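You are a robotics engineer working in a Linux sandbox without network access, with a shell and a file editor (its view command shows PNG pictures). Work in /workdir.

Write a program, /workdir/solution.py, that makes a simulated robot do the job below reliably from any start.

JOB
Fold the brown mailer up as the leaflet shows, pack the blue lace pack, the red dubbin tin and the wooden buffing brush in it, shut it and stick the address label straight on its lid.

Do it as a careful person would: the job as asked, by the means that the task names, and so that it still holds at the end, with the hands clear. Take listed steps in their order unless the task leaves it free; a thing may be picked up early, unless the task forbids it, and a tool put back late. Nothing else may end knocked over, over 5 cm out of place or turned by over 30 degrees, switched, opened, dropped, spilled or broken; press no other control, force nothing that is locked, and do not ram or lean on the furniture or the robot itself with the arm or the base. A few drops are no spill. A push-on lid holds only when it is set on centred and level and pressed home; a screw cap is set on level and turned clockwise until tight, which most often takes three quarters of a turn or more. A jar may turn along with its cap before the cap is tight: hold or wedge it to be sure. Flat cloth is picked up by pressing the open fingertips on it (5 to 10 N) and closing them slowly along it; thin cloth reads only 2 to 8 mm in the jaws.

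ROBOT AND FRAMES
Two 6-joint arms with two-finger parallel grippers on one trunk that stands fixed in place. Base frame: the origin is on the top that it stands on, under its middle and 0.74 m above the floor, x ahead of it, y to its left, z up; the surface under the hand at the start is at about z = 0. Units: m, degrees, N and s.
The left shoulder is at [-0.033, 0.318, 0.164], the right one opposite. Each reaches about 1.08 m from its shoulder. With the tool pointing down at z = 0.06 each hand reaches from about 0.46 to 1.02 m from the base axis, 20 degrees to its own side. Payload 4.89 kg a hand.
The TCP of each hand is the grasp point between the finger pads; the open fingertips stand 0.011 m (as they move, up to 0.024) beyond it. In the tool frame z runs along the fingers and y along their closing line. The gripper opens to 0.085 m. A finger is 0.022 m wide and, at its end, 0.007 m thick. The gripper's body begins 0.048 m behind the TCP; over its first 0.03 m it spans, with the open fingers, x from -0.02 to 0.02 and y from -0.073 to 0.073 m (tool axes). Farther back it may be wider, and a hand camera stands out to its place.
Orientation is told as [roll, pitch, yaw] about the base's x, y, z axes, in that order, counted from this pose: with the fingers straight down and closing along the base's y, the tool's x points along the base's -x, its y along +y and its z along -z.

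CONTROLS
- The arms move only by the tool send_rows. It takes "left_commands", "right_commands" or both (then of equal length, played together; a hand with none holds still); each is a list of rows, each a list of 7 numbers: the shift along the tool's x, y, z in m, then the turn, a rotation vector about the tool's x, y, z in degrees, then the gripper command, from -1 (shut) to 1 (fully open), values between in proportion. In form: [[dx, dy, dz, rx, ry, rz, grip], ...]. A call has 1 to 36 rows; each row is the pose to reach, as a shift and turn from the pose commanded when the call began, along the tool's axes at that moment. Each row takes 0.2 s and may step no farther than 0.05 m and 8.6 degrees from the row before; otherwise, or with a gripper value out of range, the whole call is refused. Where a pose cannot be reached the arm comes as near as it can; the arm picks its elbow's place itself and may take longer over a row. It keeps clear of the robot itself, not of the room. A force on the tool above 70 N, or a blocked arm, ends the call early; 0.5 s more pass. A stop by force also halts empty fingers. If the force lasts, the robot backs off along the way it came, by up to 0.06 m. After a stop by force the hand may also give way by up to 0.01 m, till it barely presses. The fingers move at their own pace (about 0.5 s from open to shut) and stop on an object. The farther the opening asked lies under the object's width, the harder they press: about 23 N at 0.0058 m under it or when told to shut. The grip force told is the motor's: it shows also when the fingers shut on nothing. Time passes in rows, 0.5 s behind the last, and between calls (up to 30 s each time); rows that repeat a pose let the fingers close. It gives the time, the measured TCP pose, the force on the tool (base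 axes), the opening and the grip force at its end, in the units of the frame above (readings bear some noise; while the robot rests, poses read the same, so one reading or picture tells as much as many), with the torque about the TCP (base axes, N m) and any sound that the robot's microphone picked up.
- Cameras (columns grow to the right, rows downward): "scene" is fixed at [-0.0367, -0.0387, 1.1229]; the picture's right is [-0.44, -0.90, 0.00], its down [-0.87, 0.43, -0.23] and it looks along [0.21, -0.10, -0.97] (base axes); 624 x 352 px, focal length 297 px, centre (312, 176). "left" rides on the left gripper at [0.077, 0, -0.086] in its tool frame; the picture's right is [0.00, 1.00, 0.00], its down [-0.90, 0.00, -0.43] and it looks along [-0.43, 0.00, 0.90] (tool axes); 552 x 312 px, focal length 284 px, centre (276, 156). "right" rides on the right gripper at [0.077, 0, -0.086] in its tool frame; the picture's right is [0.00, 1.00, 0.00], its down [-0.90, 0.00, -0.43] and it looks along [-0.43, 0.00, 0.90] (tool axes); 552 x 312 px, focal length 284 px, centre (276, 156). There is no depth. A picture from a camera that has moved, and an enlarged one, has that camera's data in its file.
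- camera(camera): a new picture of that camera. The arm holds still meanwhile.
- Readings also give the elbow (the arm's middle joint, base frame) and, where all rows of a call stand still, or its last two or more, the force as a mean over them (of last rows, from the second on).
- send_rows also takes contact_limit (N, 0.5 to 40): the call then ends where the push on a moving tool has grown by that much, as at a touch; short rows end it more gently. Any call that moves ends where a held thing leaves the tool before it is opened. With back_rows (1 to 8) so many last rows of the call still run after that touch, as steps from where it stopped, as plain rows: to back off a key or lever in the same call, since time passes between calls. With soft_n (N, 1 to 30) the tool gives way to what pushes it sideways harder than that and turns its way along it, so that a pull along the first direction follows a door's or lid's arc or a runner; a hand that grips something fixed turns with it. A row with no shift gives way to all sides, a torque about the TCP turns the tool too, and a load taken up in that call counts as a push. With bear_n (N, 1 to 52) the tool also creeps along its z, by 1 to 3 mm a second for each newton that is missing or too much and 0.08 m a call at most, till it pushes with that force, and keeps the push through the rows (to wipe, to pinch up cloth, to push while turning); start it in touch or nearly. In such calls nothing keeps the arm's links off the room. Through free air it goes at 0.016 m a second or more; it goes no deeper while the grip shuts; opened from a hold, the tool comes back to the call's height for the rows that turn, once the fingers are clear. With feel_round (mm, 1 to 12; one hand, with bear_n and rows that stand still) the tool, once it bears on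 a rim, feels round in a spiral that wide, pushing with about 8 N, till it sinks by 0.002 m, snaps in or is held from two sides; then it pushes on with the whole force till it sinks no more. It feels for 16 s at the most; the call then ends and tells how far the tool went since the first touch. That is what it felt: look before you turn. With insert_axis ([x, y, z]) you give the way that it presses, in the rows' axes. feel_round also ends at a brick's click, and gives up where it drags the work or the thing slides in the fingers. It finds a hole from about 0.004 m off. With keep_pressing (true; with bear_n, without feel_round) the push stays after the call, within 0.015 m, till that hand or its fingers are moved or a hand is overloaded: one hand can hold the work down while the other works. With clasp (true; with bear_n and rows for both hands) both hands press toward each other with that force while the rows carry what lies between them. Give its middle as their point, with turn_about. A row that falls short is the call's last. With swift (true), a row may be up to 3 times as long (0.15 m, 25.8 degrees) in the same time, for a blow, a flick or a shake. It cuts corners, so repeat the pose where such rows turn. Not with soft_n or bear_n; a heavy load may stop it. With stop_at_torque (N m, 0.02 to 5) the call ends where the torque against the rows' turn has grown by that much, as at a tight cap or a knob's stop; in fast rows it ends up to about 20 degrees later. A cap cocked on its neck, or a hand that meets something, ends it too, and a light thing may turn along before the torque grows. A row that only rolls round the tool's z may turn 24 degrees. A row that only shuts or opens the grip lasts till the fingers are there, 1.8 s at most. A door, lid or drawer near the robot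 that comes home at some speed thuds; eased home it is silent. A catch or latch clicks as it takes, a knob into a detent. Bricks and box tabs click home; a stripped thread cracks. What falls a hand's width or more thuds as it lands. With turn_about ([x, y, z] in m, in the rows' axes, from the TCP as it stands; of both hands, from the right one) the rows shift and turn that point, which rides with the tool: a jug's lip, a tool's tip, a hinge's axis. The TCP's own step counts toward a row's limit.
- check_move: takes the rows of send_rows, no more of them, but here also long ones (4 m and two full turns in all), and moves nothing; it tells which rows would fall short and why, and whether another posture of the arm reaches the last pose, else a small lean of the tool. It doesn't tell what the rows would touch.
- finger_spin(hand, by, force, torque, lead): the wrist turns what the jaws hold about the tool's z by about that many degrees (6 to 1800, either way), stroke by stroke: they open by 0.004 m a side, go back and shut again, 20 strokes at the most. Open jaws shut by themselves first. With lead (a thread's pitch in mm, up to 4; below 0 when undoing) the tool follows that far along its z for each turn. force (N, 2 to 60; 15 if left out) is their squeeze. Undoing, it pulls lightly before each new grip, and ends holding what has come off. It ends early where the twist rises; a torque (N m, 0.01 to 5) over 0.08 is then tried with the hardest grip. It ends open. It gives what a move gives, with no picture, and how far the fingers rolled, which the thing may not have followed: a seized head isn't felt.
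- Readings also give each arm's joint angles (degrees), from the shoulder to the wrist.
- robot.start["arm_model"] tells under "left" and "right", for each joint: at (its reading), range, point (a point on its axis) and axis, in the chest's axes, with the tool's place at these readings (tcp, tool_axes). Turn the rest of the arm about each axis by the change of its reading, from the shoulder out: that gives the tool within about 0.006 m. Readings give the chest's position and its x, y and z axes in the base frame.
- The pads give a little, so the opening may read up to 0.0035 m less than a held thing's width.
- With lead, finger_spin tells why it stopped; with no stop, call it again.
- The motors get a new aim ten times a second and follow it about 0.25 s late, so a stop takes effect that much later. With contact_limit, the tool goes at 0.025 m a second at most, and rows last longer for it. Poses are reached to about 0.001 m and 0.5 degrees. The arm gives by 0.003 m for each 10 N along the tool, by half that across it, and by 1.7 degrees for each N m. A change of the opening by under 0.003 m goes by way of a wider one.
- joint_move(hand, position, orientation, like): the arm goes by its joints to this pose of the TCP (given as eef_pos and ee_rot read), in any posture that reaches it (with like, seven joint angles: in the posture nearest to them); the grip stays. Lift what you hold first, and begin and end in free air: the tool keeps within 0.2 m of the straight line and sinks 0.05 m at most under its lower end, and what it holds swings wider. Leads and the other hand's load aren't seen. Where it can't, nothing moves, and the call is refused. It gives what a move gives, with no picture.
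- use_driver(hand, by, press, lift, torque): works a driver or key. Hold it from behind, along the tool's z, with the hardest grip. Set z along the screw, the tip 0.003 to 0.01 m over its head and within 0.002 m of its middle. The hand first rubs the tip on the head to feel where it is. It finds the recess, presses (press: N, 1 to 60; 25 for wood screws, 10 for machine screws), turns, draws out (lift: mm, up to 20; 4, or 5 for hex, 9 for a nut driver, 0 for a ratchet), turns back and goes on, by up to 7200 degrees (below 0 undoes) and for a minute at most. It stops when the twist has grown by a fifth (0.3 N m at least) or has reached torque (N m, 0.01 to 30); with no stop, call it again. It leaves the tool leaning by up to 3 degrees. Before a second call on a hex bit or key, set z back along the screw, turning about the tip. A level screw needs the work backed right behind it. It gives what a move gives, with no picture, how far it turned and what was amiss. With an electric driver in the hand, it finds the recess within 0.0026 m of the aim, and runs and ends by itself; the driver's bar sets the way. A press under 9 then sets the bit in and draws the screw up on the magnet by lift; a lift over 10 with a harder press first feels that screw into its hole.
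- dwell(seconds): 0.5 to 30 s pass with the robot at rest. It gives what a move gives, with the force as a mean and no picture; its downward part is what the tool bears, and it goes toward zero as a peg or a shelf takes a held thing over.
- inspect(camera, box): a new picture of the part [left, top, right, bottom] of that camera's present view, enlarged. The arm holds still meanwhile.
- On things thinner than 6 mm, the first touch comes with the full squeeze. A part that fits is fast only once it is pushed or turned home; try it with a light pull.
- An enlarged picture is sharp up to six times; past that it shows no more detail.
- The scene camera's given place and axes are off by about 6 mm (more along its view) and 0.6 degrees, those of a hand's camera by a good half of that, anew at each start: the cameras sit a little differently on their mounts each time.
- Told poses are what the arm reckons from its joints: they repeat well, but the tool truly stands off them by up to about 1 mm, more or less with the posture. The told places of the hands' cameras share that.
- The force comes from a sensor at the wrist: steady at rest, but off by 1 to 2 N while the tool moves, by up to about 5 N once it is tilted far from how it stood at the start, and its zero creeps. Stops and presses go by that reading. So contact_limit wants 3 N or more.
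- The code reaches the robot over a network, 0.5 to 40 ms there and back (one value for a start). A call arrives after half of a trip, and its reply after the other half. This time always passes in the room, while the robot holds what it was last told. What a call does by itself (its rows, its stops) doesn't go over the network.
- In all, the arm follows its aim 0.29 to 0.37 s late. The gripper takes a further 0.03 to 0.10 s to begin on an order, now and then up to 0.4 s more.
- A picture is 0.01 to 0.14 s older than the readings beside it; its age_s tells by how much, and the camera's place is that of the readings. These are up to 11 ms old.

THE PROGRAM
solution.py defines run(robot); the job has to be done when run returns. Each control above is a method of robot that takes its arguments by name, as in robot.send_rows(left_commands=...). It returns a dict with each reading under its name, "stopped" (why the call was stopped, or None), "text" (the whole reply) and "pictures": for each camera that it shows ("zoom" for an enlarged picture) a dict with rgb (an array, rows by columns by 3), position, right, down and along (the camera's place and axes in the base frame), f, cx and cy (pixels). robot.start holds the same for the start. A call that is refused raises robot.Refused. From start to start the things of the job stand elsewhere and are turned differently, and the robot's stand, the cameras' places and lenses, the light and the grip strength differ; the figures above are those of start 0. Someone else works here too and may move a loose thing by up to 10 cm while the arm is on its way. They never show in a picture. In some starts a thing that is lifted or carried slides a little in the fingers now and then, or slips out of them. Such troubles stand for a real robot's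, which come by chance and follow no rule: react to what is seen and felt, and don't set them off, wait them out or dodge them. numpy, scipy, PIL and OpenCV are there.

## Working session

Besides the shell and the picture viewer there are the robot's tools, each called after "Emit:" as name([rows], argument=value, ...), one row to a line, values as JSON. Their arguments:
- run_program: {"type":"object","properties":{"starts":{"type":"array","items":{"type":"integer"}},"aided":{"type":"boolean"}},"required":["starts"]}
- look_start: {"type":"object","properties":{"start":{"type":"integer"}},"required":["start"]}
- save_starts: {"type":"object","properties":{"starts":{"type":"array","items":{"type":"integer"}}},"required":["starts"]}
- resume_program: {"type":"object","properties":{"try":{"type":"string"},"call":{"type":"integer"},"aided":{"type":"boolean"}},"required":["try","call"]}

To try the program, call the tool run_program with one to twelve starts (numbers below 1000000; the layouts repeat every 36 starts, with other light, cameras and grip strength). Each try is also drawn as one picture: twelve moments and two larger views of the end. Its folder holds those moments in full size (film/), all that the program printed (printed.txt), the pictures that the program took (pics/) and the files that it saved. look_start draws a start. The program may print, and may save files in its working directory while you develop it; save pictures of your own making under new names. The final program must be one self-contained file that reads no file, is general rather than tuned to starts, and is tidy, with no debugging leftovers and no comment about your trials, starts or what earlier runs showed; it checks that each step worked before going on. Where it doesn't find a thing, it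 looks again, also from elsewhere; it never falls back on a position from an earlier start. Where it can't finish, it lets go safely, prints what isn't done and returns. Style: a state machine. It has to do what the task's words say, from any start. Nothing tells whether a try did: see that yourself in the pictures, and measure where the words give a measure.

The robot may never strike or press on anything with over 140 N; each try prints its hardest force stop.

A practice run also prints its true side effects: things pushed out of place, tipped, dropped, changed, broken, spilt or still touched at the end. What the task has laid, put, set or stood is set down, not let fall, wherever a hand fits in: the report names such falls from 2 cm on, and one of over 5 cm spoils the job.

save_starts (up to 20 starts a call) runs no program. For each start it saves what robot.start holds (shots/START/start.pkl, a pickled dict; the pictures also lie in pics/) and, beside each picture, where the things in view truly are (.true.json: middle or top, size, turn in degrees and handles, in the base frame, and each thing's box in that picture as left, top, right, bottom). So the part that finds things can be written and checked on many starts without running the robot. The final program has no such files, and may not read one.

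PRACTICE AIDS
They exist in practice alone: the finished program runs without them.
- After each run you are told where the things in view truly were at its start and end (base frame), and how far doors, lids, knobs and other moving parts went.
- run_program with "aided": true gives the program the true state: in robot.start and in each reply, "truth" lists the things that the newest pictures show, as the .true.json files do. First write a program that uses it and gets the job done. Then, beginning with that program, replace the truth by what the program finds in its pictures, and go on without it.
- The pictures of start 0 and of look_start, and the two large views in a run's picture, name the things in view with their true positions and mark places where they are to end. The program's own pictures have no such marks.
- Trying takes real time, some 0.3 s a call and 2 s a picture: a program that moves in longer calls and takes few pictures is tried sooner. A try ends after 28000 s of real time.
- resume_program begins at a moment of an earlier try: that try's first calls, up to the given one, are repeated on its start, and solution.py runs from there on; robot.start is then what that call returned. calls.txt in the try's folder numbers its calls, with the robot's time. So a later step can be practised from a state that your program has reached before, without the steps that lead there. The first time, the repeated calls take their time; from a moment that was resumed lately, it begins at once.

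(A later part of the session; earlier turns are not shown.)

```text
truly, at the end (base frame, m): brown mailer middle [0.014, -0.224, 0.002], turned -70.0 degrees; blue lace pack middle [0.257, -0.444, 0.018], turned -104.0 degrees; brown mailer inside top [0.017, -0.222, 0.003], turned -70.0 degrees; wooden buffing brush middle [0.434, -0.476, 0.019], turned -97.0 degrees; address label middle [0.09, 0.25, 0.075], turned -124.0 degrees; brown mailer back wall middle [0.106, -0.191, 0.002], turned to -0.0 degrees (shut 90.0, open 0.0); brown mailer left back ear middle [0.062, -0.072, 0.002], turned to 0.0 degrees (shut 90.0, open 0.0); brown mailer lid middle [0.196, -0.159, 0.002], turned to -0.0 degrees (shut 90.0, open 0.0); brown mailer left outer wall middle [-0.034, -0.09, 0.002], turned to -0.0 degrees (shut 90.0, open 0.0); brown mailer right back ear middle [0.147, -0.311, 0.002], turned to 0.0 degrees (shut 90.0, open 0.0); brown mailer left lid wing middle [0.155, -0.045, 0.002], turned to 0.0 degrees (shut 90.0, open 0.0); brown mailer right lid wing middle [0.236, -0.273, 0.002], turned to 0.0 degrees (shut 90.0, open 0.0); brown mailer front wall middle [-0.078, -0.256, 0.002], turned to 0.0 degrees (shut 90.0, open 0.0); brown mailer right outer wall middle [0.061, -0.358, 0.002], turned to -0.0 degrees (shut 90.0, open 0.0); brown mailer left wall top middle [-0.048, -0.051, 0.002], turned to 0.0 degrees (shut 90.0, open 0.0); brown mailer tuck flap middle [0.283, -0.128, 0.002], turned to -0.0 degrees (shut 90.0, open 0.0)
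truly, parts that move: brown mailer tuck flap turns from 90 (shut) to 0 (open) degrees: -0 at the start, -0 to -0 on the way, -0 at the end; brown mailer right lid wing turns from 90 (shut) to 0 (open) degrees: 0 at the start, 0 to 0 on the way, 0 at the end; brown mailer lid turns from 90 (shut) to 0 (open) degrees: -0 at the start, -0 to -0 on the way, -0 at the end; brown mailer left lid wing turns from 90 (shut) to 0 (open) degrees: 0 at the start, 0 to 0 on the way, 0 at the end; brown mailer left inner wall turns from 90 (shut) to 0 (open) degrees: 0 at the start, 0 to 0 on the way, 0 at the end; brown mailer left wall top turns from 90 (shut) to 0 (open) degrees: 0 at the start, 0 to 0 on the way, 0 at the end; brown mailer left outer wall turns from 90 (shut) to 0 (open) degrees: -0 at the start, -0 to -0 on the way, -0 at the end; brown mailer left back ear turns from 90 (shut) to 0 (open) degrees: 0 at the start, 0 to 0 on the way, 0 at the end
probe [[-140.0, -870.0], [670.0, 1115.0]] [[-1000.0, -895.0], [695.0, 1140.0]] {'leaflet': [419, -106, -105], 'board': [346, -461, 80], 'feeder': [91, 250, -123], 'label': [91, 250, -123], 'lace pack': [239, -437, 163], 'dubbin tin': [345, -467, -1], 'buffing brush': [434, -475, -7], 'm': [14, -224, -70]}

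start 323: the program ran to its end; ended at 101 s after 41 calls; force stops 0; side effects: none; picture: runs/117_start323/film.png
truly, at the start (base frame, m): brown mailer middle [0.122, 0.188, 0.002], turned -144.0 degrees; blue lace pack middle [0.277, 0.592, 0.018], turned 16.0 degrees; brown mailer inside top [0.124, 0.185, 0.003], turned -144.0 degrees; red dubbin tin middle [0.25, 0.678, 0.018], turned 12.0 degrees; wooden buffing brush middle [0.214, 0.76, 0.019], turned 23.0 degrees; goods board middle [0.245, 0.676, 0.005], turned 20.0 degrees; brown mailer left lid wing middle [0.333, 0.103, 0.002], turned to 0.0 degrees (shut 90.0, open 0.0); brown mailer left inner wall middle [0.304, 0.32, 0.002], turned to 0.0 degrees (shut 90.0, open 0.0); brown mailer left wall top middle [0.271, 0.296, 0.002], turned to 0.0 degrees (shut 90.0, open 0.0); brown mailer left back ear middle [0.281, 0.185, 0.002], turned to 0.0 degrees (shut 90.0, open 0.0); brown mailer tuck flap middle [0.29, -0.043, 0.002], turned to -0.0 degrees (shut 90.0, open 0.0); brown mailer left front ear middle [0.168, 0.34, 0.002], turned to -0.0 degrees (shut 90.0, open 0.0); brown mailer lid middle [0.235, 0.032, 0.002], turned to -0.0 degrees (shut 90.0, open 0.0); brown mailer left outer wall middle [0.237, 0.272, 0.002], turned to -0.0 degrees (shut 90.0, open 0.0); brown mailer back wall middle [0.179, 0.109, 0.002], turned to -0.0 degrees (shut 90.0, open 0.0)
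truly, at the end (base frame, m): brown mailer middle [0.122, 0.188, 0.002], turned -144.0 degrees; blue lace pack middle [0.277, 0.592, 0.018], turned 16.0 degrees; brown mailer inside top [0.124, 0.185, 0.003], turned -144.0 degrees; red dubbin tin middle [0.25, 0.678, 0.018], turned 12.0 degrees; wooden buffing brush middle [0.214, 0.76, 0.019], turned 23.0 degrees; address label middle [0.173, -0.17, 0.075], turned 119.0 degrees; brown mailer back wall middle [0.179, 0.109, 0.002], turned to -0.0 degrees (shut 90.0, open 0.0); brown mailer lid middle [0.235, 0.032, 0.002], turned to -0.0 degrees (shut 90.0, open 0.0); brown mailer right back ear middle [0.076, 0.036, 0.002], turned to 0.0 degrees (shut 90.0, open 0.0); brown mailer left back ear middle [0.281, 0.185, 0.002], turned to 0.0 degrees (shut 90.0, open 0.0); brown mailer right lid wing middle [0.137, -0.039, 0.002], turned to 0.0 degrees (shut 90.0, open 0.0); brown mailer right outer wall middle [0.007, 0.105, 0.002], turned to -0.0 degrees (shut 90.0, open 0.0); brown mailer left lid wing middle [0.333, 0.103, 0.002], turned to 0.0 degrees (shut 90.0, open 0.0); brown mailer left outer wall middle [0.237, 0.272, 0.002], turned to -0.0 degrees (shut 90.0, open 0.0); brown mailer front wall middle [0.065, 0.267, 0.002], turned to 0.0 degrees (shut 90.0, open 0.0); brown mailer right wall top middle [-0.027, 0.08, 0.002], turned to 0.0 degrees (shut 90.0, open 0.0)
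truly, parts that move: brown mailer left lid wing turns from 90 (shut) to 0 (open) degrees: 0 at the start, 0 to 0 on the way, 0 at the end; brown mailer left inner wall turns from 90 (shut) to 0 (open) degrees: 0 at the start, 0 to 0 on the way, 0 at the end; brown mailer left wall top turns from 90 (shut) to 0 (open) degrees: 0 at the start, 0 to 0 on the way, 0 at the end; brown mailer left back ear turns from 90 (shut) to 0 (open) degrees: 0 at the start, 0 to 0 on the way, 0 at the end; brown mailer tuck flap turns from 90 (shut) to 0 (open) degrees: -0 at the start, -0 to -0 on the way, -0 at the end; brown mailer left front ear turns from 90 (shut) to 0 (open) degrees: -0 at the start, -0 to -0 on the way, -0 at the end; brown mailer lid turns from 90 (shut) to 0 (open) degrees: -0 at the start, -0 to -0 on the way, -0 at the end; brown mailer left outer wall turns from 90 (shut) to 0 (open) degrees: -0 at the start, -0 to -0 on the way, -0 at the end
probe [[-420.0, -1070.0], [390.0, 915.0]] [[-445.0, -1095.0], [1000.0, 940.0]] {'leaflet': [-196, 187, 92], 'board': [246, 677, 20], 'feeder': [176, -171, 118], 'label': [176, -171, 118], 'lace pack': [278, 592, 106], 'dubbin tin': [251, 678, -13], 'buffing brush': [212, 761, 113], 'm': [122, 187, -144]}

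start 296: the program ran to its end; ended at 100 s after 40 calls; force stops 0; side effects: none; picture: runs/117_start296/film.png
truly, at the start (base frame, m): brown mailer middle [0.122, 0.24, 0.002], turned -171.0 degrees; blue lace pack middle [0.057, 0.803, 0.018], turned -164.0 degrees; brown mailer inside top [0.122, 0.236, 0.003], turned -171.0 degrees; red dubbin tin middle [0.083, 0.716, 0.018], turned -168.0 degrees; wooden buffing brush middle [0.118, 0.633, 0.019], turned -157.0 degrees; address label middle [0.123, -0.152, 0.075], turned 88.0 degrees; brown mailer left lid wing middle [0.272, 0.069, 0.002], turned to 0.0 degrees (shut 90.0, open 0.0); goods board middle [0.088, 0.718, 0.005], turned -160.0 degrees; brown mailer left back ear middle [0.262, 0.165, 0.002], turned to 0.0 degrees (shut 90.0, open 0.0); brown mailer left inner wall middle [0.344, 0.276, 0.002], turned to 0.0 degrees (shut 90.0, open 0.0); brown mailer tuck flap middle [0.167, -0.042, 0.002], turned to -0.0 degrees (shut 90.0, open 0.0); brown mailer left wall top middle [0.303, 0.269, 0.002], turned to -0.0 degrees (shut 90.0, open 0.0); brown mailer lid middle [0.152, 0.049, 0.002], turned to -0.0 degrees (shut 90.0, open 0.0); brown mailer left outer wall middle [0.262, 0.263, 0.002], turned to -0.0 degrees (shut 90.0, open 0.0)
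truly, at the end (base frame, m): brown mailer middle [0.122, 0.24, 0.002], turned -171.0 degrees; blue lace pack middle [0.057, 0.803, 0.018], turned -164.0 degrees; brown mailer inside top [0.122, 0.236, 0.003], turned -171.0 degrees; red dubbin tin middle [0.083, 0.716, 0.018], turned -168.0 degrees; wooden buffing brush middle [0.118, 0.633, 0.019], turned -157.0 degrees; address label middle [0.123, -0.152, 0.075], turned 88.0 degrees; brown mailer back wall middle [0.137, 0.144, 0.002], turned to -0.0 degrees (shut 90.0, open 0.0); brown mailer left back ear middle [0.262, 0.165, 0.002], turned to 0.0 degrees (shut 90.0, open 0.0); brown mailer lid middle [0.152, 0.049, 0.002], turned to -0.0 degrees (shut 90.0, open 0.0); brown mailer right back ear middle [0.012, 0.125, 0.002], turned to 0.0 degrees (shut 90.0, open 0.0); brown mailer left outer wall middle [0.262, 0.263, 0.002], turned to -0.0 degrees (shut 90.0, open 0.0); brown mailer left lid wing middle [0.272, 0.069, 0.002], turned to 0.0 degrees (shut 90.0, open 0.0); brown mailer right lid wing middle [0.033, 0.03, 0.002], turned to 0.0 degrees (shut 90.0, open 0.0); brown mailer front wall middle [0.106, 0.336, 0.002], turned to 0.0 degrees (shut 90.0, open 0.0); brown mailer right outer wall middle [-0.019, 0.217, 0.002], turned to -0.0 degrees (shut 90.0, open 0.0); brown mailer left wall top middle [0.303, 0.269, 0.002], turned to -0.0 degrees (shut 90.0, open 0.0)
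truly, parts that move: brown mailer left lid wing turns from 90 (shut) to 0 (open) degrees: 0 at the start, 0 to 0 on the way, 0 at the end; brown mailer left back ear turns from 90 (shut) to 0 (open) degrees: 0 at the start, 0 to 0 on the way, 0 at the end; brown mailer left inner wall turns from 90 (shut) to 0 (open) degrees: 0 at the start, 0 to 0 on the way, 0 at the end; brown mailer tuck flap turns from 90 (shut) to 0 (open) degrees: -0 at the start, -0 to -0 on the way, -0 at the end; brown mailer left wall top turns from 90 (shut) to 0 (open) degrees: -0 at the start, -0 to -0 on the way, -0 at the end; brown mailer lid turns from 90 (shut) to 0 (open) degrees: -0 at the start, -0 to -0 on the way, -0 at the end; brown mailer left outer wall turns from 90 (shut) to 0 (open) degrees: -0 at the start, -0 to -0 on the way, -0 at the end; brown mailer left front ear turns from 90 (shut) to 0 (open) degrees: -0 at the start, -0 to -0 on the way, -0 at the end
probe [[-465.0, -1020.0], [345.0, 970.0]] [[-490.0, -1045.0], [1000.0, 995.0]] {'leaflet': [-214, 235, 78], 'board': [90, 719, 20], 'feeder': [123, -152, 88], 'label': [123, -152, 88], 'lace pack': [64, 804, 104], 'dubbin tin': [85, 716, -10], 'buffing brush': [119, 635, 112], 'm': [122, 240, -171]}

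start 302: the program ran to its end; ended at 113 s after 44 calls; force stops 0; side effects: none; picture: runs/117_start302/film.png
truly, at the start (base frame, m): brown mailer middle [0.251, 0.335, 0.002], turned 74.0 degrees; blue lace pack middle [0.153, 0.829, 0.018], turned 160.0 degrees; brown mailer inside top [0.247, 0.336, 0.003], turned 74.0 degrees; red dubbin tin middle [0.124, 0.744, 0.018], turned 156.0 degrees; wooden buffing brush middle [0.105, 0.656, 0.019], turned 167.0 degrees; address label middle [0.175, -0.095, 0.075], turned 88.0 degrees; goods board middle [0.129, 0.743, 0.005], turned 164.0 degrees; brown mailer left front ear middle [0.309, 0.187, 0.002], turned to -0.0 degrees (shut 90.0, open 0.0); brown mailer left inner wall middle [0.189, 0.119, 0.002], turned to 0.0 degrees (shut 90.0, open 0.0); brown mailer left wall top middle [0.2, 0.158, 0.002], turned to 0.0 degrees (shut 90.0, open 0.0); brown mailer left outer wall middle [0.212, 0.199, 0.002], turned to -0.0 degrees (shut 90.0, open 0.0); label feeder middle [0.138, -0.094, 0.038], turned 88.0 degrees; brown mailer front wall middle [0.344, 0.308, 0.002], turned to 0.0 degrees (shut 90.0, open 0.0); brown mailer right lid wing middle [0.098, 0.504, 0.002], turned to 0.0 degrees (shut 90.0, open 0.0); brown mailer right inner wall middle [0.313, 0.552, 0.002], turned to 0.0 degrees (shut 90.0, open 0.0); brown mailer right back ear middle [0.193, 0.483, 0.002], turned to 0.0 degrees (shut 90.0, open 0.0)
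truly, at the end (base frame, m): brown mailer middle [0.251, 0.335, 0.002], turned 74.0 degrees; blue lace pack middle [0.153, 0.829, 0.018], turned 160.0 degrees; brown mailer inside top [0.247, 0.336, 0.003], turned 74.0 degrees; wooden buffing brush middle [0.105, 0.656, 0.019], turned 167.0 degrees; address label middle [0.175, -0.095, 0.075], turned 88.0 degrees; brown mailer back wall middle [0.157, 0.362, 0.002], turned to -0.0 degrees (shut 90.0, open 0.0); brown mailer left back ear middle [0.124, 0.24, 0.002], turned to 0.0 degrees (shut 90.0, open 0.0); brown mailer left outer wall middle [0.212, 0.199, 0.002], turned to -0.0 degrees (shut 90.0, open 0.0); brown mailer front wall middle [0.344, 0.308, 0.002], turned to 0.0 degrees (shut 90.0, open 0.0); brown mailer lid middle [0.065, 0.388, 0.002], turned to -0.0 degrees (shut 90.0, open 0.0); brown mailer right back ear middle [0.193, 0.483, 0.002], turned to 0.0 degrees (shut 90.0, open 0.0); brown mailer left wall top middle [0.2, 0.158, 0.002], turned to 0.0 degrees (shut 90.0, open 0.0); brown mailer left front ear middle [0.309, 0.187, 0.002], turned to -0.0 degrees (shut 90.0, open 0.0); brown mailer left lid wing middle [0.032, 0.272, 0.002], turned to 0.0 degrees (shut 90.0, open 0.0); brown mailer right outer wall middle [0.29, 0.472, 0.002], turned to -0.0 degrees (shut 90.0, open 0.0); brown mailer left inner wall middle [0.189, 0.119, 0.002], turned to 0.0 degrees (shut 90.0, open 0.0)
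truly, parts that move: brown mailer left front ear turns from 90 (shut) to 0 (open) degrees: -0 at the start, -0 to -0 on the way, -0 at the end; brown mailer left inner wall turns from 90 (shut) to 0 (open) degrees: 0 at the start, 0 to 0 on the way, 0 at the end; brown mailer left wall top turns from 90 (shut) to 0 (open) degrees: 0 at the start, 0 to 0 on the way, 0 at the end; brown mailer left outer wall turns from 90 (shut) to 0 (open) degrees: -0 at the start, -0 to -0 on the way, -0 at the end; brown mailer front wall turns from 90 (shut) to 0 (open) degrees: 0 at the start, 0 to 0 on the way, 0 at the end; brown mailer right lid wing turns from 90 (shut) to 0 (open) degrees: 0 at the start, 0 to 0 on the way, 0 at the end; brown mailer right inner wall turns from 90 (shut) to 0 (open) degrees: 0 at the start, 0 to 0 on the way, 0 at the end; brown mailer right back ear turns from 90 (shut) to 0 (open) degrees: 0 at the start, 0 to 0 on the way, 0 at the end
probe [[-420.0, -975.0], [390.0, 1025.0]] [[-445.0, -1000.0], [1000.0, 1050.0]] {'leaflet': [-198, 289, 93], 'board': [129, 743, 165], 'feeder': [177, -97, 88], 'label': [177, -97, 88], 'lace pack': [152, 830, 71], 'dubbin tin': [125, 743, -16], 'buffing brush': [105, 657, 78], 'm': [250, 336, 74]}

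start 308: the program ran to its end; ended at 108 s after 42 calls; force stops 0; side effects: none; picture: runs/117_start308/film.png
truly, at the start (base frame, m): brown mailer middle [0.259, 0.375, 0.002], turned 101.0 degrees; blue lace pack middle [0.206, 0.73, 0.018], turned 80.0 degrees; brown mailer inside top [0.255, 0.375, 0.003], turned 101.0 degrees; red dubbin tin middle [0.117, 0.744, 0.018], turned 76.0 degrees; wooden buffing brush middle [0.027, 0.749, 0.019], turned 87.0 degrees; address label middle [0.184, -0.078, 0.075], turned 105.0 degrees; brown mailer left inner wall middle [0.3, 0.154, 0.002], turned to 0.0 degrees (shut 90.0, open 0.0); brown mailer left wall top middle [0.293, 0.195, 0.002], turned to 0.0 degrees (shut 90.0, open 0.0); brown mailer left front ear middle [0.377, 0.269, 0.002], turned to -0.0 degrees (shut 90.0, open 0.0); goods board middle [0.116, 0.739, 0.005], turned 84.0 degrees; brown mailer left outer wall middle [0.285, 0.236, 0.002], turned to -0.0 degrees (shut 90.0, open 0.0); brown mailer right inner wall middle [0.218, 0.597, 0.002], turned to 0.0 degrees (shut 90.0, open 0.0); brown mailer left back ear middle [0.188, 0.233, 0.002], turned to 0.0 degrees (shut 90.0, open 0.0); brown mailer right wall top middle [0.225, 0.556, 0.002], turned to 0.0 degrees (shut 90.0, open 0.0); label feeder middle [0.148, -0.087, 0.038], turned 105.0 degrees; brown mailer front wall middle [0.355, 0.393, 0.002], turned to 0.0 degrees (shut 90.0, open 0.0)
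truly, at the end (base frame, m): brown mailer middle [0.259, 0.375, 0.002], turned 101.0 degrees; blue lace pack middle [0.206, 0.73, 0.018], turned 80.0 degrees; brown mailer inside top [0.255, 0.375, 0.003], turned 101.0 degrees; red dubbin tin middle [0.117, 0.744, 0.018], turned 76.0 degrees; wooden buffing brush middle [0.027, 0.749, 0.019], turned 87.0 degrees; address label middle [0.184, -0.078, 0.075], turned 105.0 degrees; brown mailer back wall middle [0.163, 0.358, 0.002], turned to -0.0 degrees (shut 90.0, open 0.0); brown mailer left back ear middle [0.188, 0.233, 0.002], turned to 0.0 degrees (shut 90.0, open 0.0); brown mailer left outer wall middle [0.285, 0.236, 0.002], turned to -0.0 degrees (shut 90.0, open 0.0); brown mailer front wall middle [0.355, 0.393, 0.002], turned to 0.0 degrees (shut 90.0, open 0.0); brown mailer lid middle [0.069, 0.34, 0.002], turned to -0.0 degrees (shut 90.0, open 0.0); brown mailer left wall top middle [0.293, 0.195, 0.002], turned to 0.0 degrees (shut 90.0, open 0.0); brown mailer right back ear middle [0.141, 0.482, 0.002], turned to 0.0 degrees (shut 90.0, open 0.0); brown mailer left front ear middle [0.377, 0.269, 0.002], turned to -0.0 degrees (shut 90.0, open 0.0); brown mailer left lid wing middle [0.092, 0.221, 0.002], turned to 0.0 degrees (shut 90.0, open 0.0); brown mailer right outer wall middle [0.233, 0.515, 0.002], turned to -0.0 degrees (shut 90.0, open 0.0)
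truly, parts that move: brown mailer left inner wall turns from 90 (shut) to 0 (open) degrees: 0 at the start, 0 to 0 on the way, 0 at the end; brown mailer left wall top turns from 90 (shut) to 0 (open) degrees: 0 at the start, 0 to 0 on the way, 0 at the end; brown mailer left front ear turns from 90 (shut) to 0 (open) degrees: -0 at the start, -0 to -0 on the way, -0 at the end; brown mailer left outer wall turns from 90 (shut) to 0 (open) degrees: -0 at the start, -0 to -0 on the way, -0 at the end; brown mailer right inner wall turns from 90 (shut) to 0 (open) degrees: 0 at the start, 0 to 0 on the way, 0 at the end; brown mailer left back ear turns from 90 (shut) to 0 (open) degrees: 0 at the start, 0 to 0 on the way, 0 at the end; brown mailer right wall top turns from 90 (shut) to 0 (open) degrees: 0 at the start, 0 to 0 on the way, 0 at the end; brown mailer front wall turns from 90 (shut) to 0 (open) degrees: 0 at the start, 0 to 0 on the way, 0 at the end
probe [[-420.0, -975.0], [390.0, 1020.0]] [[-445.0, -1000.0], [1000.0, 1045.0]] {'leaflet': [-193, 262, 95], 'board': [117, 739, 84], 'feeder': [186, -78, 105], 'label': [186, -78, 105], 'lace pack': [209, 729, -10], 'dubbin tin': [118, 743, -12], 'buffing brush': [27, 749, 177], 'm': [259, 376, 101]}
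```

```bash
cd /workdir; cp solution.py /tmp/probe5.py; cp dev/sol_v5.py solution.py
```

```text
(no output)
```

View /workdir/pics/n.png

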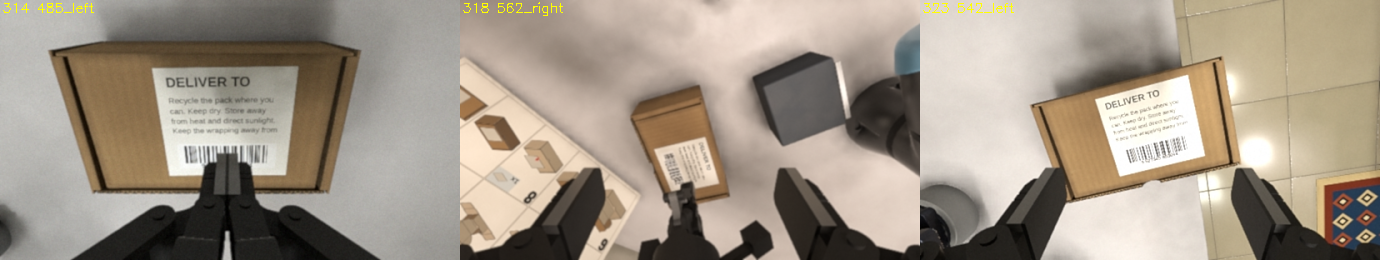

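View /workdir/pics/m.png

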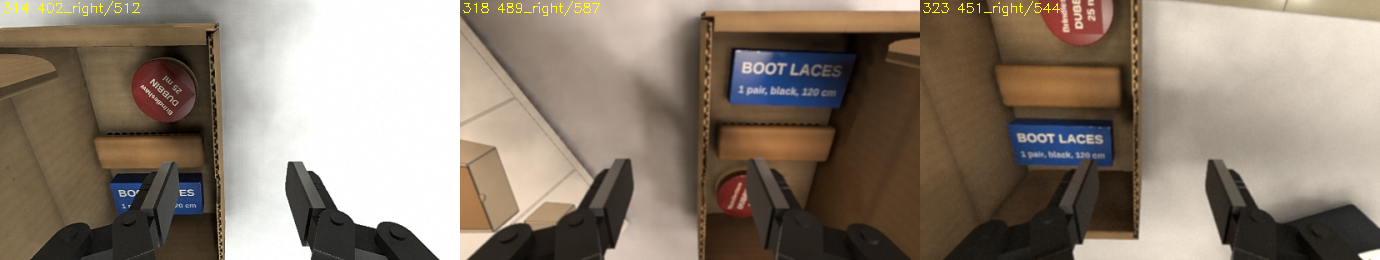

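```bash
cd /workdir; cp /tmp/probe5.py solution.py; cd dev; cat proof.py | head -30
```

```text
import sys,glob,os,numpy as np,cv2
from PIL import Image
from data import sheet
A,B,LA,LB=[],[],[],[]
for run in sorted(glob.glob('/workdir/runs/%s_*'%sys.argv[1])):
    P=[p for p in sorted(glob.glob(run+'/pics/*.png'),key=lambda p:int(os.path.basename(p).split('_')[0])) if 'scene' not in p]
    best=None
    for p in P[-60:]:
        im=np.array(Image.open(p).convert('RGB')); f=np.log(im+8.0)
        red=((f[...,0]-f[...,1]>0.75)&(f[...,1]-f[...,2]<0.35)).sum(); blue=((f[...,2]-f[...,0]>0.55)&(im[...,1]<110)).sum()
        if red>250 and blue>250: best=im,p
    A.append(best[0]); LA.append(run[-3:]+' '+os.path.basename(best[1])[:-4]+'/'+os.path.basename(P[-1])[:3])
    def white(p):
        import json; j=json.load(open(p[:-4]+'.json')); im=np.array(Image.open(p).convert('RGB'))[60:250,150:400].astype(float)
        return (j['position'][2]>0.22)*min(((im[...,0]-im[...,2])>35).mean(),(abs(im[...,0]-im[...,2])<25).mean())
    p=max(P[-3:],key=white); B.append(np.array(Image.open(p).convert('RGB'))); LB.append(run[-3:]+' '+os.path.basename(p)[:-4])
sheet(A,3,460,LA,'m'); sheet(B,3,460,LB,'n')
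```

Emit:
run_program(starts=[300,301,303,306,307,309,312,313,316,320], aided=true)

```text
start 300: the program ran to its end; ended at 111 s after 43 calls; force stops 0; side effects: none; picture: runs/118_start300/film.png
truly, at the start (base frame, m): brown mailer middle [0.253, 0.41, 0.002], turned 110.0 degrees; blue lace pack middle [0.04, 0.871, 0.018], turned -124.0 degrees; brown mailer inside top [0.25, 0.409, 0.003], turned 110.0 degrees; red dubbin tin middle [0.115, 0.822, 0.018], turned -128.0 degrees; wooden buffing brush middle [0.196, 0.782, 0.019], turned -117.0 degrees; address label middle [0.211, 0.016, 0.075], turned 69.0 degrees; goods board middle [0.118, 0.827, 0.005], turned -120.0 degrees; brown mailer right inner wall middle [0.177, 0.622, 0.002], turned to 0.0 degrees (shut 90.0, open 0.0); brown mailer right wall top middle [0.191, 0.583, 0.002], turned to 0.0 degrees (shut 90.0, open 0.0); brown mailer left inner wall middle [0.33, 0.199, 0.002], turned to 0.0 degrees (shut 90.0, open 0.0); brown mailer right outer wall middle [0.205, 0.544, 0.002], turned to -0.0 degrees (shut 90.0, open 0.0); brown mailer right front ear middle [0.301, 0.562, 0.002], turned to -0.0 degrees (shut 90.0, open 0.0); brown mailer left wall top middle [0.316, 0.238, 0.002], turned to 0.0 degrees (shut 90.0, open 0.0); label feeder middle [0.177, 0.029, 0.038], turned 69.0 degrees; brown mailer right back ear middle [0.12, 0.497, 0.002], turned to 0.0 degrees (shut 90.0, open 0.0); brown mailer left outer wall middle [0.302, 0.277, 0.002], turned to -0.0 degrees (shut 90.0, open 0.0)
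truly, at the end (base frame, m): brown mailer middle [0.253, 0.41, 0.002], turned 110.0 degrees; blue lace pack middle [0.04, 0.871, 0.018], turned -124.0 degrees; brown mailer inside top [0.25, 0.409, 0.003], turned 110.0 degrees; red dubbin tin middle [0.115, 0.822, 0.018], turned -128.0 degrees; wooden buffing brush middle [0.196, 0.782, 0.019], turned -117.0 degrees; address label middle [0.211, 0.016, 0.075], turned 69.0 degrees; brown mailer back wall middle [0.162, 0.377, 0.002], turned to -0.0 degrees (shut 90.0, open 0.0); brown mailer left back ear middle [0.206, 0.259, 0.002], turned to 0.0 degrees (shut 90.0, open 0.0); brown mailer left outer wall middle [0.302, 0.277, 0.002], turned to -0.0 degrees (shut 90.0, open 0.0); brown mailer lid middle [0.071, 0.345, 0.002], turned to -0.0 degrees (shut 90.0, open 0.0); brown mailer left lid wing middle [0.113, 0.231, 0.002], turned to 0.0 degrees (shut 90.0, open 0.0); brown mailer right back ear middle [0.12, 0.497, 0.002], turned to 0.0 degrees (shut 90.0, open 0.0); brown mailer front wall middle [0.345, 0.444, 0.002], turned to 0.0 degrees (shut 90.0, open 0.0); brown mailer left wall top middle [0.316, 0.238, 0.002], turned to 0.0 degrees (shut 90.0, open 0.0); brown mailer right outer wall middle [0.205, 0.544, 0.002], turned to -0.0 degrees (shut 90.0, open 0.0); brown mailer left front ear middle [0.387, 0.324, 0.002], turned to -0.0 degrees (shut 90.0, open 0.0)
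truly, parts that move: brown mailer right inner wall turns from 90 (shut) to 0 (open) degrees: 0 at the start, 0 to 0 on the way, 0 at the end; brown mailer right wall top turns from 90 (shut) to 0 (open) degrees: 0 at the start, 0 to 0 on the way, 0 at the end; brown mailer left inner wall turns from 90 (shut) to 0 (open) degrees: 0 at the start, 0 to 0 on the way, 0 at the end; brown mailer right outer wall turns from 90 (shut) to 0 (open) degrees: -0 at the start, -0 to -0 on the way, -0 at the end; brown mailer right front ear turns from 90 (shut) to 0 (open) degrees: -0 at the start, -0 to -0 on the way, -0 at the end; brown mailer left wall top turns from 90 (shut) to 0 (open) degrees: 0 at the start, 0 to 0 on the way, 0 at the end; brown mailer right back ear turns from 90 (shut) to 0 (open) degrees: 0 at the start, 0 to 0 on the way, 0 at the end; brown mailer left outer wall turns from 90 (shut) to 0 (open) degrees: -0 at the start, -0 to -0 on the way, -0 at the end
probe [[-420.0, -870.0], [390.0, 1115.0]] [[-445.0, -895.0], [1000.0, 1140.0]] {'leaflet': [-166, 355, 86], 'board': [118, 826, 60], 'feeder': [209, 18, 69], 'label': [209, 18, 69], 'lace pack': [39, 871, 147], 'dubbin tin': [115, 822, -12], 'buffing brush': [195, 782, 153], 'm': [253, 411, 110]}

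start 301: the program ran to its end; ended at 97 s after 38 calls; force stops 0; side effects: none; picture: runs/118_start301/film.png
truly, at the start (base frame, m): brown mailer middle [0.199, -0.214, 0.002], turned -157.0 degrees; blue lace pack middle [0.19, -0.811, 0.018], turned 37.0 degrees; brown mailer inside top [0.2, -0.218, 0.003], turned -157.0 degrees; red dubbin tin middle [0.135, -0.74, 0.018], turned 33.0 degrees; wooden buffing brush middle [0.072, -0.675, 0.019], turned 44.0 degrees; address label middle [0.114, 0.091, 0.075], turned -83.0 degrees; brown mailer left inner wall middle [0.406, -0.126, 0.002], turned to 0.0 degrees (shut 90.0, open 0.0); brown mailer left wall top middle [0.368, -0.142, 0.002], turned to 0.0 degrees (shut 90.0, open 0.0); brown mailer left front ear middle [0.278, -0.076, 0.002], turned to -0.0 degrees (shut 90.0, open 0.0); brown mailer left outer wall middle [0.329, -0.159, 0.002], turned to -0.0 degrees (shut 90.0, open 0.0); goods board middle [0.131, -0.743, 0.005], turned 41.0 degrees; brown mailer left back ear middle [0.352, -0.253, 0.002], turned to 0.0 degrees (shut 90.0, open 0.0); mailer leaflet middle [0.584, -0.293, 0.133], turned -88.0 degrees; brown mailer front wall middle [0.161, -0.124, 0.002], turned to 0.0 degrees (shut 90.0, open 0.0); label feeder middle [0.151, 0.095, 0.038], turned -83.0 degrees; brown mailer left lid wing middle [0.385, -0.345, 0.002], turned to 0.0 degrees (shut 90.0, open 0.0)
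truly, at the end (base frame, m): brown mailer middle [0.199, -0.214, 0.002], turned -157.0 degrees; blue lace pack middle [0.19, -0.811, 0.018], turned 37.0 degrees; brown mailer inside top [0.2, -0.218, 0.003], turned -157.0 degrees; red dubbin tin middle [0.135, -0.74, 0.018], turned 33.0 degrees; wooden buffing brush middle [0.072, -0.675, 0.019], turned 44.0 degrees; address label middle [0.114, 0.091, 0.075], turned -83.0 degrees; brown mailer back wall middle [0.237, -0.304, 0.002], turned to -0.0 degrees (shut 90.0, open 0.0); brown mailer left back ear middle [0.352, -0.253, 0.002], turned to 0.0 degrees (shut 90.0, open 0.0); brown mailer left outer wall middle [0.329, -0.159, 0.002], turned to -0.0 degrees (shut 90.0, open 0.0); brown mailer front wall middle [0.161, -0.124, 0.002], turned to 0.0 degrees (shut 90.0, open 0.0); brown mailer right back ear middle [0.119, -0.352, 0.002], turned to 0.0 degrees (shut 90.0, open 0.0); brown mailer lid middle [0.274, -0.392, 0.002], turned to -0.0 degrees (shut 90.0, open 0.0); brown mailer right outer wall middle [0.068, -0.269, 0.002], turned to -0.0 degrees (shut 90.0, open 0.0); brown mailer left wall top middle [0.368, -0.142, 0.002], turned to 0.0 degrees (shut 90.0, open 0.0); brown mailer left front ear middle [0.278, -0.076, 0.002], turned to -0.0 degrees (shut 90.0, open 0.0); brown mailer left lid wing middle [0.385, -0.345, 0.002], turned to 0.0 degrees (shut 90.0, open 0.0)
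truly, parts that move: brown mailer left inner wall turns from 90 (shut) to 0 (open) degrees: 0 at the start, 0 to 0 on the way, 0 at the end; brown mailer left wall top turns from 90 (shut) to 0 (open) degrees: 0 at the start, 0 to 0 on the way, 0 at the end; brown mailer left front ear turns from 90 (shut) to 0 (open) degrees: -0 at the start, -0 to -0 on the way, -0 at the end; brown mailer left outer wall turns from 90 (shut) to 0 (open) degrees: -0 at the start, -0 to -0 on the way, -0 at the end; brown mailer left back ear turns from 90 (shut) to 0 (open) degrees: 0 at the start, 0 to 0 on the way, 0 at the end; brown mailer front wall turns from 90 (shut) to 0 (open) degrees: 0 at the start, 0 to 0 on the way, 0 at the end; brown mailer left lid wing turns from 90 (shut) to 0 (open) degrees: 0 at the start, 0 to 0 on the way, 0 at the end; brown mailer right front ear turns from 90 (shut) to 0 (open) degrees: -0 at the start, -0 to -0 on the way, -0 at the end
probe [[-100.0, -1025.0], [720.0, 970.0]] [[-1000.0, -1050.0], [745.0, 995.0]] {'leaflet': [488, -291, -88], 'board': [132, -742, 41], 'feeder': [116, 91, -83], 'label': [116, 91, -83], 'lace pack': [191, -811, 127], 'dubbin tin': [136, -739, 1], 'buffing brush': [73, -676, 134], 'm': [199, -214, -157]}

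start 303: the program ran to its end; ended at 122 s after 44 calls; force stops 0; side effects: none; picture: runs/118_start303/film.png
truly, at the start (base frame, m): brown mailer middle [0.238, 0.384, 0.002], turned 88.0 degrees; blue lace pack middle [0.176, 0.921, 0.018], turned 144.0 degrees; brown mailer inside top [0.234, 0.384, 0.003], turned 88.0 degrees; red dubbin tin middle [0.123, 0.848, 0.018], turned 140.0 degrees; wooden buffing brush middle [0.079, 0.769, 0.019], turned 151.0 degrees; address label middle [0.213, 0.009, 0.075], turned 109.0 degrees; goods board middle [0.128, 0.845, 0.005], turned 148.0 degrees; brown mailer right inner wall middle [0.247, 0.608, 0.002], turned to 0.0 degrees (shut 90.0, open 0.0); brown mailer right wall top middle [0.246, 0.567, 0.002], turned to 0.0 degrees (shut 90.0, open 0.0); label feeder middle [0.178, -0.003, 0.038], turned 109.0 degrees; brown mailer left inner wall middle [0.228, 0.159, 0.002], turned to 0.0 degrees (shut 90.0, open 0.0); brown mailer right outer wall middle [0.244, 0.525, 0.002], turned to -0.0 degrees (shut 90.0, open 0.0); brown mailer right back ear middle [0.147, 0.514, 0.002], turned to 0.0 degrees (shut 90.0, open 0.0); brown mailer left front ear middle [0.328, 0.253, 0.002], turned to -0.0 degrees (shut 90.0, open 0.0); brown mailer left wall top middle [0.23, 0.2, 0.002], turned to 0.0 degrees (shut 90.0, open 0.0); brown mailer right lid wing middle [0.05, 0.513, 0.002], turned to 0.0 degrees (shut 90.0, open 0.0)
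truly, at the end (base frame, m): brown mailer middle [0.238, 0.384, 0.002], turned 88.0 degrees; blue lace pack middle [0.176, 0.921, 0.018], turned 144.0 degrees; brown mailer inside top [0.234, 0.384, 0.003], turned 88.0 degrees; red dubbin tin middle [0.123, 0.848, 0.018], turned 140.0 degrees; wooden buffing brush middle [0.079, 0.769, 0.019], turned 151.0 degrees; address label middle [0.213, 0.009, 0.075], turned 109.0 degrees; brown mailer back wall middle [0.14, 0.388, 0.002], turned to -0.0 degrees (shut 90.0, open 0.0); brown mailer right back ear middle [0.147, 0.514, 0.002], turned to 0.0 degrees (shut 90.0, open 0.0); brown mailer right outer wall middle [0.244, 0.525, 0.002], turned to -0.0 degrees (shut 90.0, open 0.0); brown mailer lid middle [0.044, 0.392, 0.002], turned to -0.0 degrees (shut 90.0, open 0.0); brown mailer front wall middle [0.335, 0.379, 0.002], turned to 0.0 degrees (shut 90.0, open 0.0); brown mailer left back ear middle [0.136, 0.261, 0.002], turned to 0.0 degrees (shut 90.0, open 0.0); brown mailer left outer wall middle [0.232, 0.242, 0.002], turned to -0.0 degrees (shut 90.0, open 0.0); brown mailer right wall top middle [0.246, 0.567, 0.002], turned to 0.0 degrees (shut 90.0, open 0.0); brown mailer right lid wing middle [0.05, 0.513, 0.002], turned to 0.0 degrees (shut 90.0, open 0.0); brown mailer right front ear middle [0.339, 0.506, 0.002], turned to -0.0 degrees (shut 90.0, open 0.0)
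truly, parts that move: brown mailer right inner wall turns from 90 (shut) to 0 (open) degrees: 0 at the start, 0 to 0 on the way, 0 at the end; brown mailer right wall top turns from 90 (shut) to 0 (open) degrees: 0 at the start, 0 to 0 on the way, 0 at the end; brown mailer left inner wall turns from 90 (shut) to 0 (open) degrees: 0 at the start, 0 to 0 on the way, 0 at the end; brown mailer right outer wall turns from 90 (shut) to 0 (open) degrees: -0 at the start, -0 to -0 on the way, -0 at the end; brown mailer right back ear turns from 90 (shut) to 0 (open) degrees: 0 at the start, 0 to 0 on the way, 0 at the end; brown mailer left front ear turns from 90 (shut) to 0 (open) degrees: -0 at the start, -0 to -0 on the way, -0 at the end; brown mailer left wall top turns from 90 (shut) to 0 (open) degrees: 0 at the start, 0 to 0 on the way, 0 at the end; brown mailer right lid wing turns from 90 (shut) to 0 (open) degrees: 0 at the start, 0 to 0 on the way, 0 at the end
probe [[-420.0, -875.0], [395.0, 1100.0]] [[-445.0, -900.0], [1000.0, 1125.0]] {'leaflet': [-146, 367, 103], 'board': [128, 844, 148], 'feeder': [210, 9, 109], 'label': [210, 9, 109], 'lace pack': [177, 923, 54], 'dubbin tin': [124, 848, -8], 'buffing brush': [79, 769, 61], 'm': [238, 384, 88]}

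start 306: the program ran to its end; ended at 126 s after 40 calls; force stops 0; side effects: none; picture: runs/118_start306/film.png
truly, at the start (base frame, m): brown mailer middle [0.11, -0.203, 0.002], turned -119.0 degrees; blue lace pack middle [0.046, -0.714, 0.018], turned -58.0 degrees; brown mailer inside top [0.114, -0.205, 0.003], turned -119.0 degrees; wooden buffing brush middle [0.192, -0.609, 0.019], turned -51.0 degrees; address label middle [0.035, 0.141, 0.075], turned -74.0 degrees; mailer leaflet middle [0.532, -0.223, 0.133], turned -91.0 degrees; brown mailer left lid wing middle [0.338, -0.19, 0.002], turned to 0.0 degrees (shut 90.0, open 0.0); brown mailer left back ear middle [0.256, -0.138, 0.002], turned to 0.0 degrees (shut 90.0, open 0.0); brown mailer left inner wall middle [0.219, -0.006, 0.002], turned to 0.0 degrees (shut 90.0, open 0.0); brown mailer left wall top middle [0.199, -0.042, 0.002], turned to 0.0 degrees (shut 90.0, open 0.0); brown mailer left outer wall middle [0.179, -0.078, 0.002], turned to -0.0 degrees (shut 90.0, open 0.0); goods board middle [0.119, -0.662, 0.005], turned -54.0 degrees; brown mailer lid middle [0.28, -0.296, 0.002], turned to -0.0 degrees (shut 90.0, open 0.0); brown mailer back wall middle [0.196, -0.25, 0.002], turned to -0.0 degrees (shut 90.0, open 0.0); brown mailer tuck flap middle [0.361, -0.34, 0.002], turned to -0.0 degrees (shut 90.0, open 0.0); brown mailer left front ear middle [0.087, -0.046, 0.002], turned to -0.0 degrees (shut 90.0, open 0.0)
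truly, at the end (base frame, m): brown mailer middle [0.11, -0.203, 0.002], turned -119.0 degrees; brown mailer inside top [0.114, -0.205, 0.003], turned -119.0 degrees; address label middle [0.035, 0.141, 0.075], turned -74.0 degrees; brown mailer back wall middle [0.196, -0.25, 0.002], turned to -0.0 degrees (shut 90.0, open 0.0); brown mailer right back ear middle [0.134, -0.36, 0.002], turned to 0.0 degrees (shut 90.0, open 0.0); brown mailer lid middle [0.28, -0.296, 0.002], turned to -0.0 degrees (shut 90.0, open 0.0); brown mailer right outer wall middle [0.042, -0.327, 0.002], turned to -0.0 degrees (shut 90.0, open 0.0); brown mailer left back ear middle [0.256, -0.138, 0.002], turned to 0.0 degrees (shut 90.0, open 0.0); brown mailer right lid wing middle [0.221, -0.402, 0.002], turned to 0.0 degrees (shut 90.0, open 0.0); brown mailer front wall middle [0.025, -0.156, 0.002], turned to 0.0 degrees (shut 90.0, open 0.0); brown mailer left outer wall middle [0.179, -0.078, 0.002], turned to -0.0 degrees (shut 90.0, open 0.0); brown mailer right wall top middle [0.022, -0.364, 0.002], turned to 0.0 degrees (shut 90.0, open 0.0); brown mailer left lid wing middle [0.338, -0.19, 0.002], turned to 0.0 degrees (shut 90.0, open 0.0); brown mailer right front ear middle [-0.035, -0.267, 0.002], turned to -0.0 degrees (shut 90.0, open 0.0); brown mailer left wall top middle [0.199, -0.042, 0.002], turned to 0.0 degrees (shut 90.0, open 0.0); brown mailer left front ear middle [0.087, -0.046, 0.002], turned to -0.0 degrees (shut 90.0, open 0.0)
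truly, parts that move: brown mailer left lid wing turns from 90 (shut) to 0 (open) degrees: 0 at the start, 0 to 0 on the way, 0 at the end; brown mailer left back ear turns from 90 (shut) to 0 (open) degrees: 0 at the start, 0 to 0 on the way, 0 at the end; brown mailer left inner wall turns from 90 (shut) to 0 (open) degrees: 0 at the start, 0 to 0 on the way, 0 at the end; brown mailer left wall top turns from 90 (shut) to 0 (open) degrees: 0 at the start, 0 to 0 on the way, 0 at the end; brown mailer left outer wall turns from 90 (shut) to 0 (open) degrees: -0 at the start, -0 to -0 on the way, -0 at the end; brown mailer lid turns from 90 (shut) to 0 (open) degrees: -0 at the start, -0 to -0 on the way, -0 at the end; brown mailer back wall turns from 90 (shut) to 0 (open) degrees: -0 at the start, -0 to -0 on the way, -0 at the end; brown mailer tuck flap turns from 90 (shut) to 0 (open) degrees: -0 at the start, -0 to -0 on the way, -0 at the end
probe [[-140.0, -970.0], [670.0, 1020.0]] [[-1000.0, -995.0], [695.0, 1045.0]] {'leaflet': [435, -220, -91], 'board': [119, -661, 126], 'feeder': [36, 141, -74], 'label': [36, 141, -74], 'lace pack': [46, -714, 31], 'dubbin tin': [123, -664, -8], 'buffing brush': [192, -608, 38], 'm': [111, -203, -119]}

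start 307: the program ran to its end; ended at 148 s after 44 calls; force stops 0; side effects: none; picture: runs/118_start307/film.png
truly, at the start (base frame, m): brown mailer middle [-0.002, -0.199, 0.002], turned -108.0 degrees; blue lace pack middle [0.161, -0.599, 0.018], turned -95.0 degrees; brown mailer inside top [0.002, -0.2, 0.003], turned -108.0 degrees; red dubbin tin middle [0.251, -0.606, 0.018], turned -99.0 degrees; wooden buffing brush middle [0.341, -0.603, 0.019], turned -88.0 degrees; address label middle [0.065, 0.129, 0.075], turned -69.0 degrees; mailer leaflet middle [0.505, -0.258, 0.133], turned -86.0 degrees; brown mailer left lid wing middle [0.219, -0.144, 0.002], turned to 0.0 degrees (shut 90.0, open 0.0); goods board middle [0.251, -0.601, 0.005], turned -91.0 degrees; brown mailer left back ear middle [0.129, -0.108, 0.002], turned to 0.0 degrees (shut 90.0, open 0.0); brown mailer tuck flap middle [0.27, -0.288, 0.002], turned to -0.0 degrees (shut 90.0, open 0.0); brown mailer lid middle [0.182, -0.259, 0.002], turned to -0.0 degrees (shut 90.0, open 0.0); label feeder middle [0.1, 0.142, 0.038], turned -69.0 degrees
truly, at the end (base frame, m): brown mailer middle [-0.002, -0.199, 0.002], turned -108.0 degrees; blue lace pack middle [0.161, -0.599, 0.018], turned -95.0 degrees; brown mailer inside top [0.002, -0.2, 0.003], turned -108.0 degrees; red dubbin tin middle [0.251, -0.606, 0.018], turned -99.0 degrees; wooden buffing brush middle [0.341, -0.603, 0.019], turned -88.0 degrees; address label middle [0.065, 0.129, 0.075], turned -69.0 degrees; brown mailer back wall middle [0.091, -0.229, 0.002], turned to -0.0 degrees (shut 90.0, open 0.0); brown mailer lid middle [0.182, -0.259, 0.002], turned to -0.0 degrees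 (shut 90.0, open 0.0); brown mailer right back ear middle [0.05, -0.349, 0.002], turned to 0.0 degrees (shut 90.0, open 0.0); brown mailer left back ear middle [0.129, -0.108, 0.002], turned to 0.0 degrees (shut 90.0, open 0.0); brown mailer right outer wall middle [-0.046, -0.334, 0.002], turned to -0.0 degrees (shut 90.0, open 0.0); brown mailer right lid wing middle [0.144, -0.374, 0.002], turned to 0.0 degrees (shut 90.0, open 0.0); brown mailer left outer wall middle [0.042, -0.064, 0.002], turned to -0.0 degrees (shut 90.0, open 0.0); brown mailer front wall middle [-0.094, -0.168, 0.002], turned to 0.0 degrees (shut 90.0, open 0.0); brown mailer left lid wing middle [0.219, -0.144, 0.002], turned to 0.0 degrees (shut 90.0, open 0.0); brown mailer right wall top middle [-0.059, -0.373, 0.002], turned to 0.0 degrees (shut 90.0, open 0.0)
truly, parts that move: brown mailer left lid wing turns from 90 (shut) to 0 (open) degrees: 0 at the start, 0 to 0 on the way, 0 at the end; brown mailer left back ear turns from 90 (shut) to 0 (open) degrees: 0 at the start, 0 to 0 on the way, 0 at the end; brown mailer tuck flap turns from 90 (shut) to 0 (open) degrees: -0 at the start, -0 to -0 on the way, -0 at the end; brown mailer lid turns from 90 (shut) to 0 (open) degrees: -0 at the start, -0 to -0 on the way, -0 at the end; brown mailer left wall top turns from 90 (shut) to 0 (open) degrees: 0 at the start, 0 to 0 on the way, 0 at the end; brown mailer left outer wall turns from 90 (shut) to 0 (open) degrees: -0 at the start, -0 to -0 on the way, -0 at the end; brown mailer left inner wall turns from 90 (shut) to 0 (open) degrees: 0 at the start, 0 to 0 on the way, 0 at the end; brown mailer left front ear turns from 90 (shut) to 0 (open) degrees: -0 at the start, -0 to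 -0 on the way, -0 at the end
probe [[-140.0, -970.0], [665.0, 1020.0]] [[-1000.0, -1002.0], [690.0, 1045.0]] {'leaflet': [408, -262, -86], 'board': [252, -600, 89], 'feeder': [67, 129, -69], 'label': [67, 129, -69], 'lace pack': [162, -600, -6], 'dubbin tin': [252, -606, -18], 'buffing brush': [340, -603, -179], 'm': [-2, -199, -108]}

start 309: the program ran to its end; ended at 110 s after 40 calls; force stops 0; side effects: none; picture: runs/118_start309/film.png
truly, at the start (base frame, m): brown mailer middle [0.076, -0.171, 0.002], turned -90.0 degrees; blue lace pack middle [0.335, -0.612, 0.018], turned 10.0 degrees; brown mailer inside top [0.08, -0.171, 0.003], turned -90.0 degrees; red dubbin tin middle [0.318, -0.524, 0.018], turned 6.0 degrees; wooden buffing brush middle [0.29, -0.438, 0.019], turned 17.0 degrees; address label middle [0.102, 0.181, 0.075], turned -90.0 degrees; mailer leaflet middle [0.585, -0.158, 0.133], turned -93.0 degrees; brown mailer tuck flap middle [0.362, -0.17, 0.002], turned to -0.0 degrees (shut 90.0, open 0.0); brown mailer left lid wing middle [0.269, -0.05, 0.002], turned to 0.0 degrees (shut 90.0, open 0.0); brown mailer lid middle [0.269, -0.17, 0.002], turned to -0.0 degrees (shut 90.0, open 0.0); goods board middle [0.313, -0.525, 0.005], turned 14.0 degrees; brown mailer left back ear middle [0.172, -0.044, 0.002], turned to 0.0 degrees (shut 90.0, open 0.0); brown mailer back wall middle [0.174, -0.171, 0.002], turned to -0.0 degrees (shut 90.0, open 0.0); brown mailer right lid wing middle [0.269, -0.291, 0.002], turned to 0.0 degrees (shut 90.0, open 0.0); label feeder middle [0.139, 0.181, 0.038], turned -90.0 degrees
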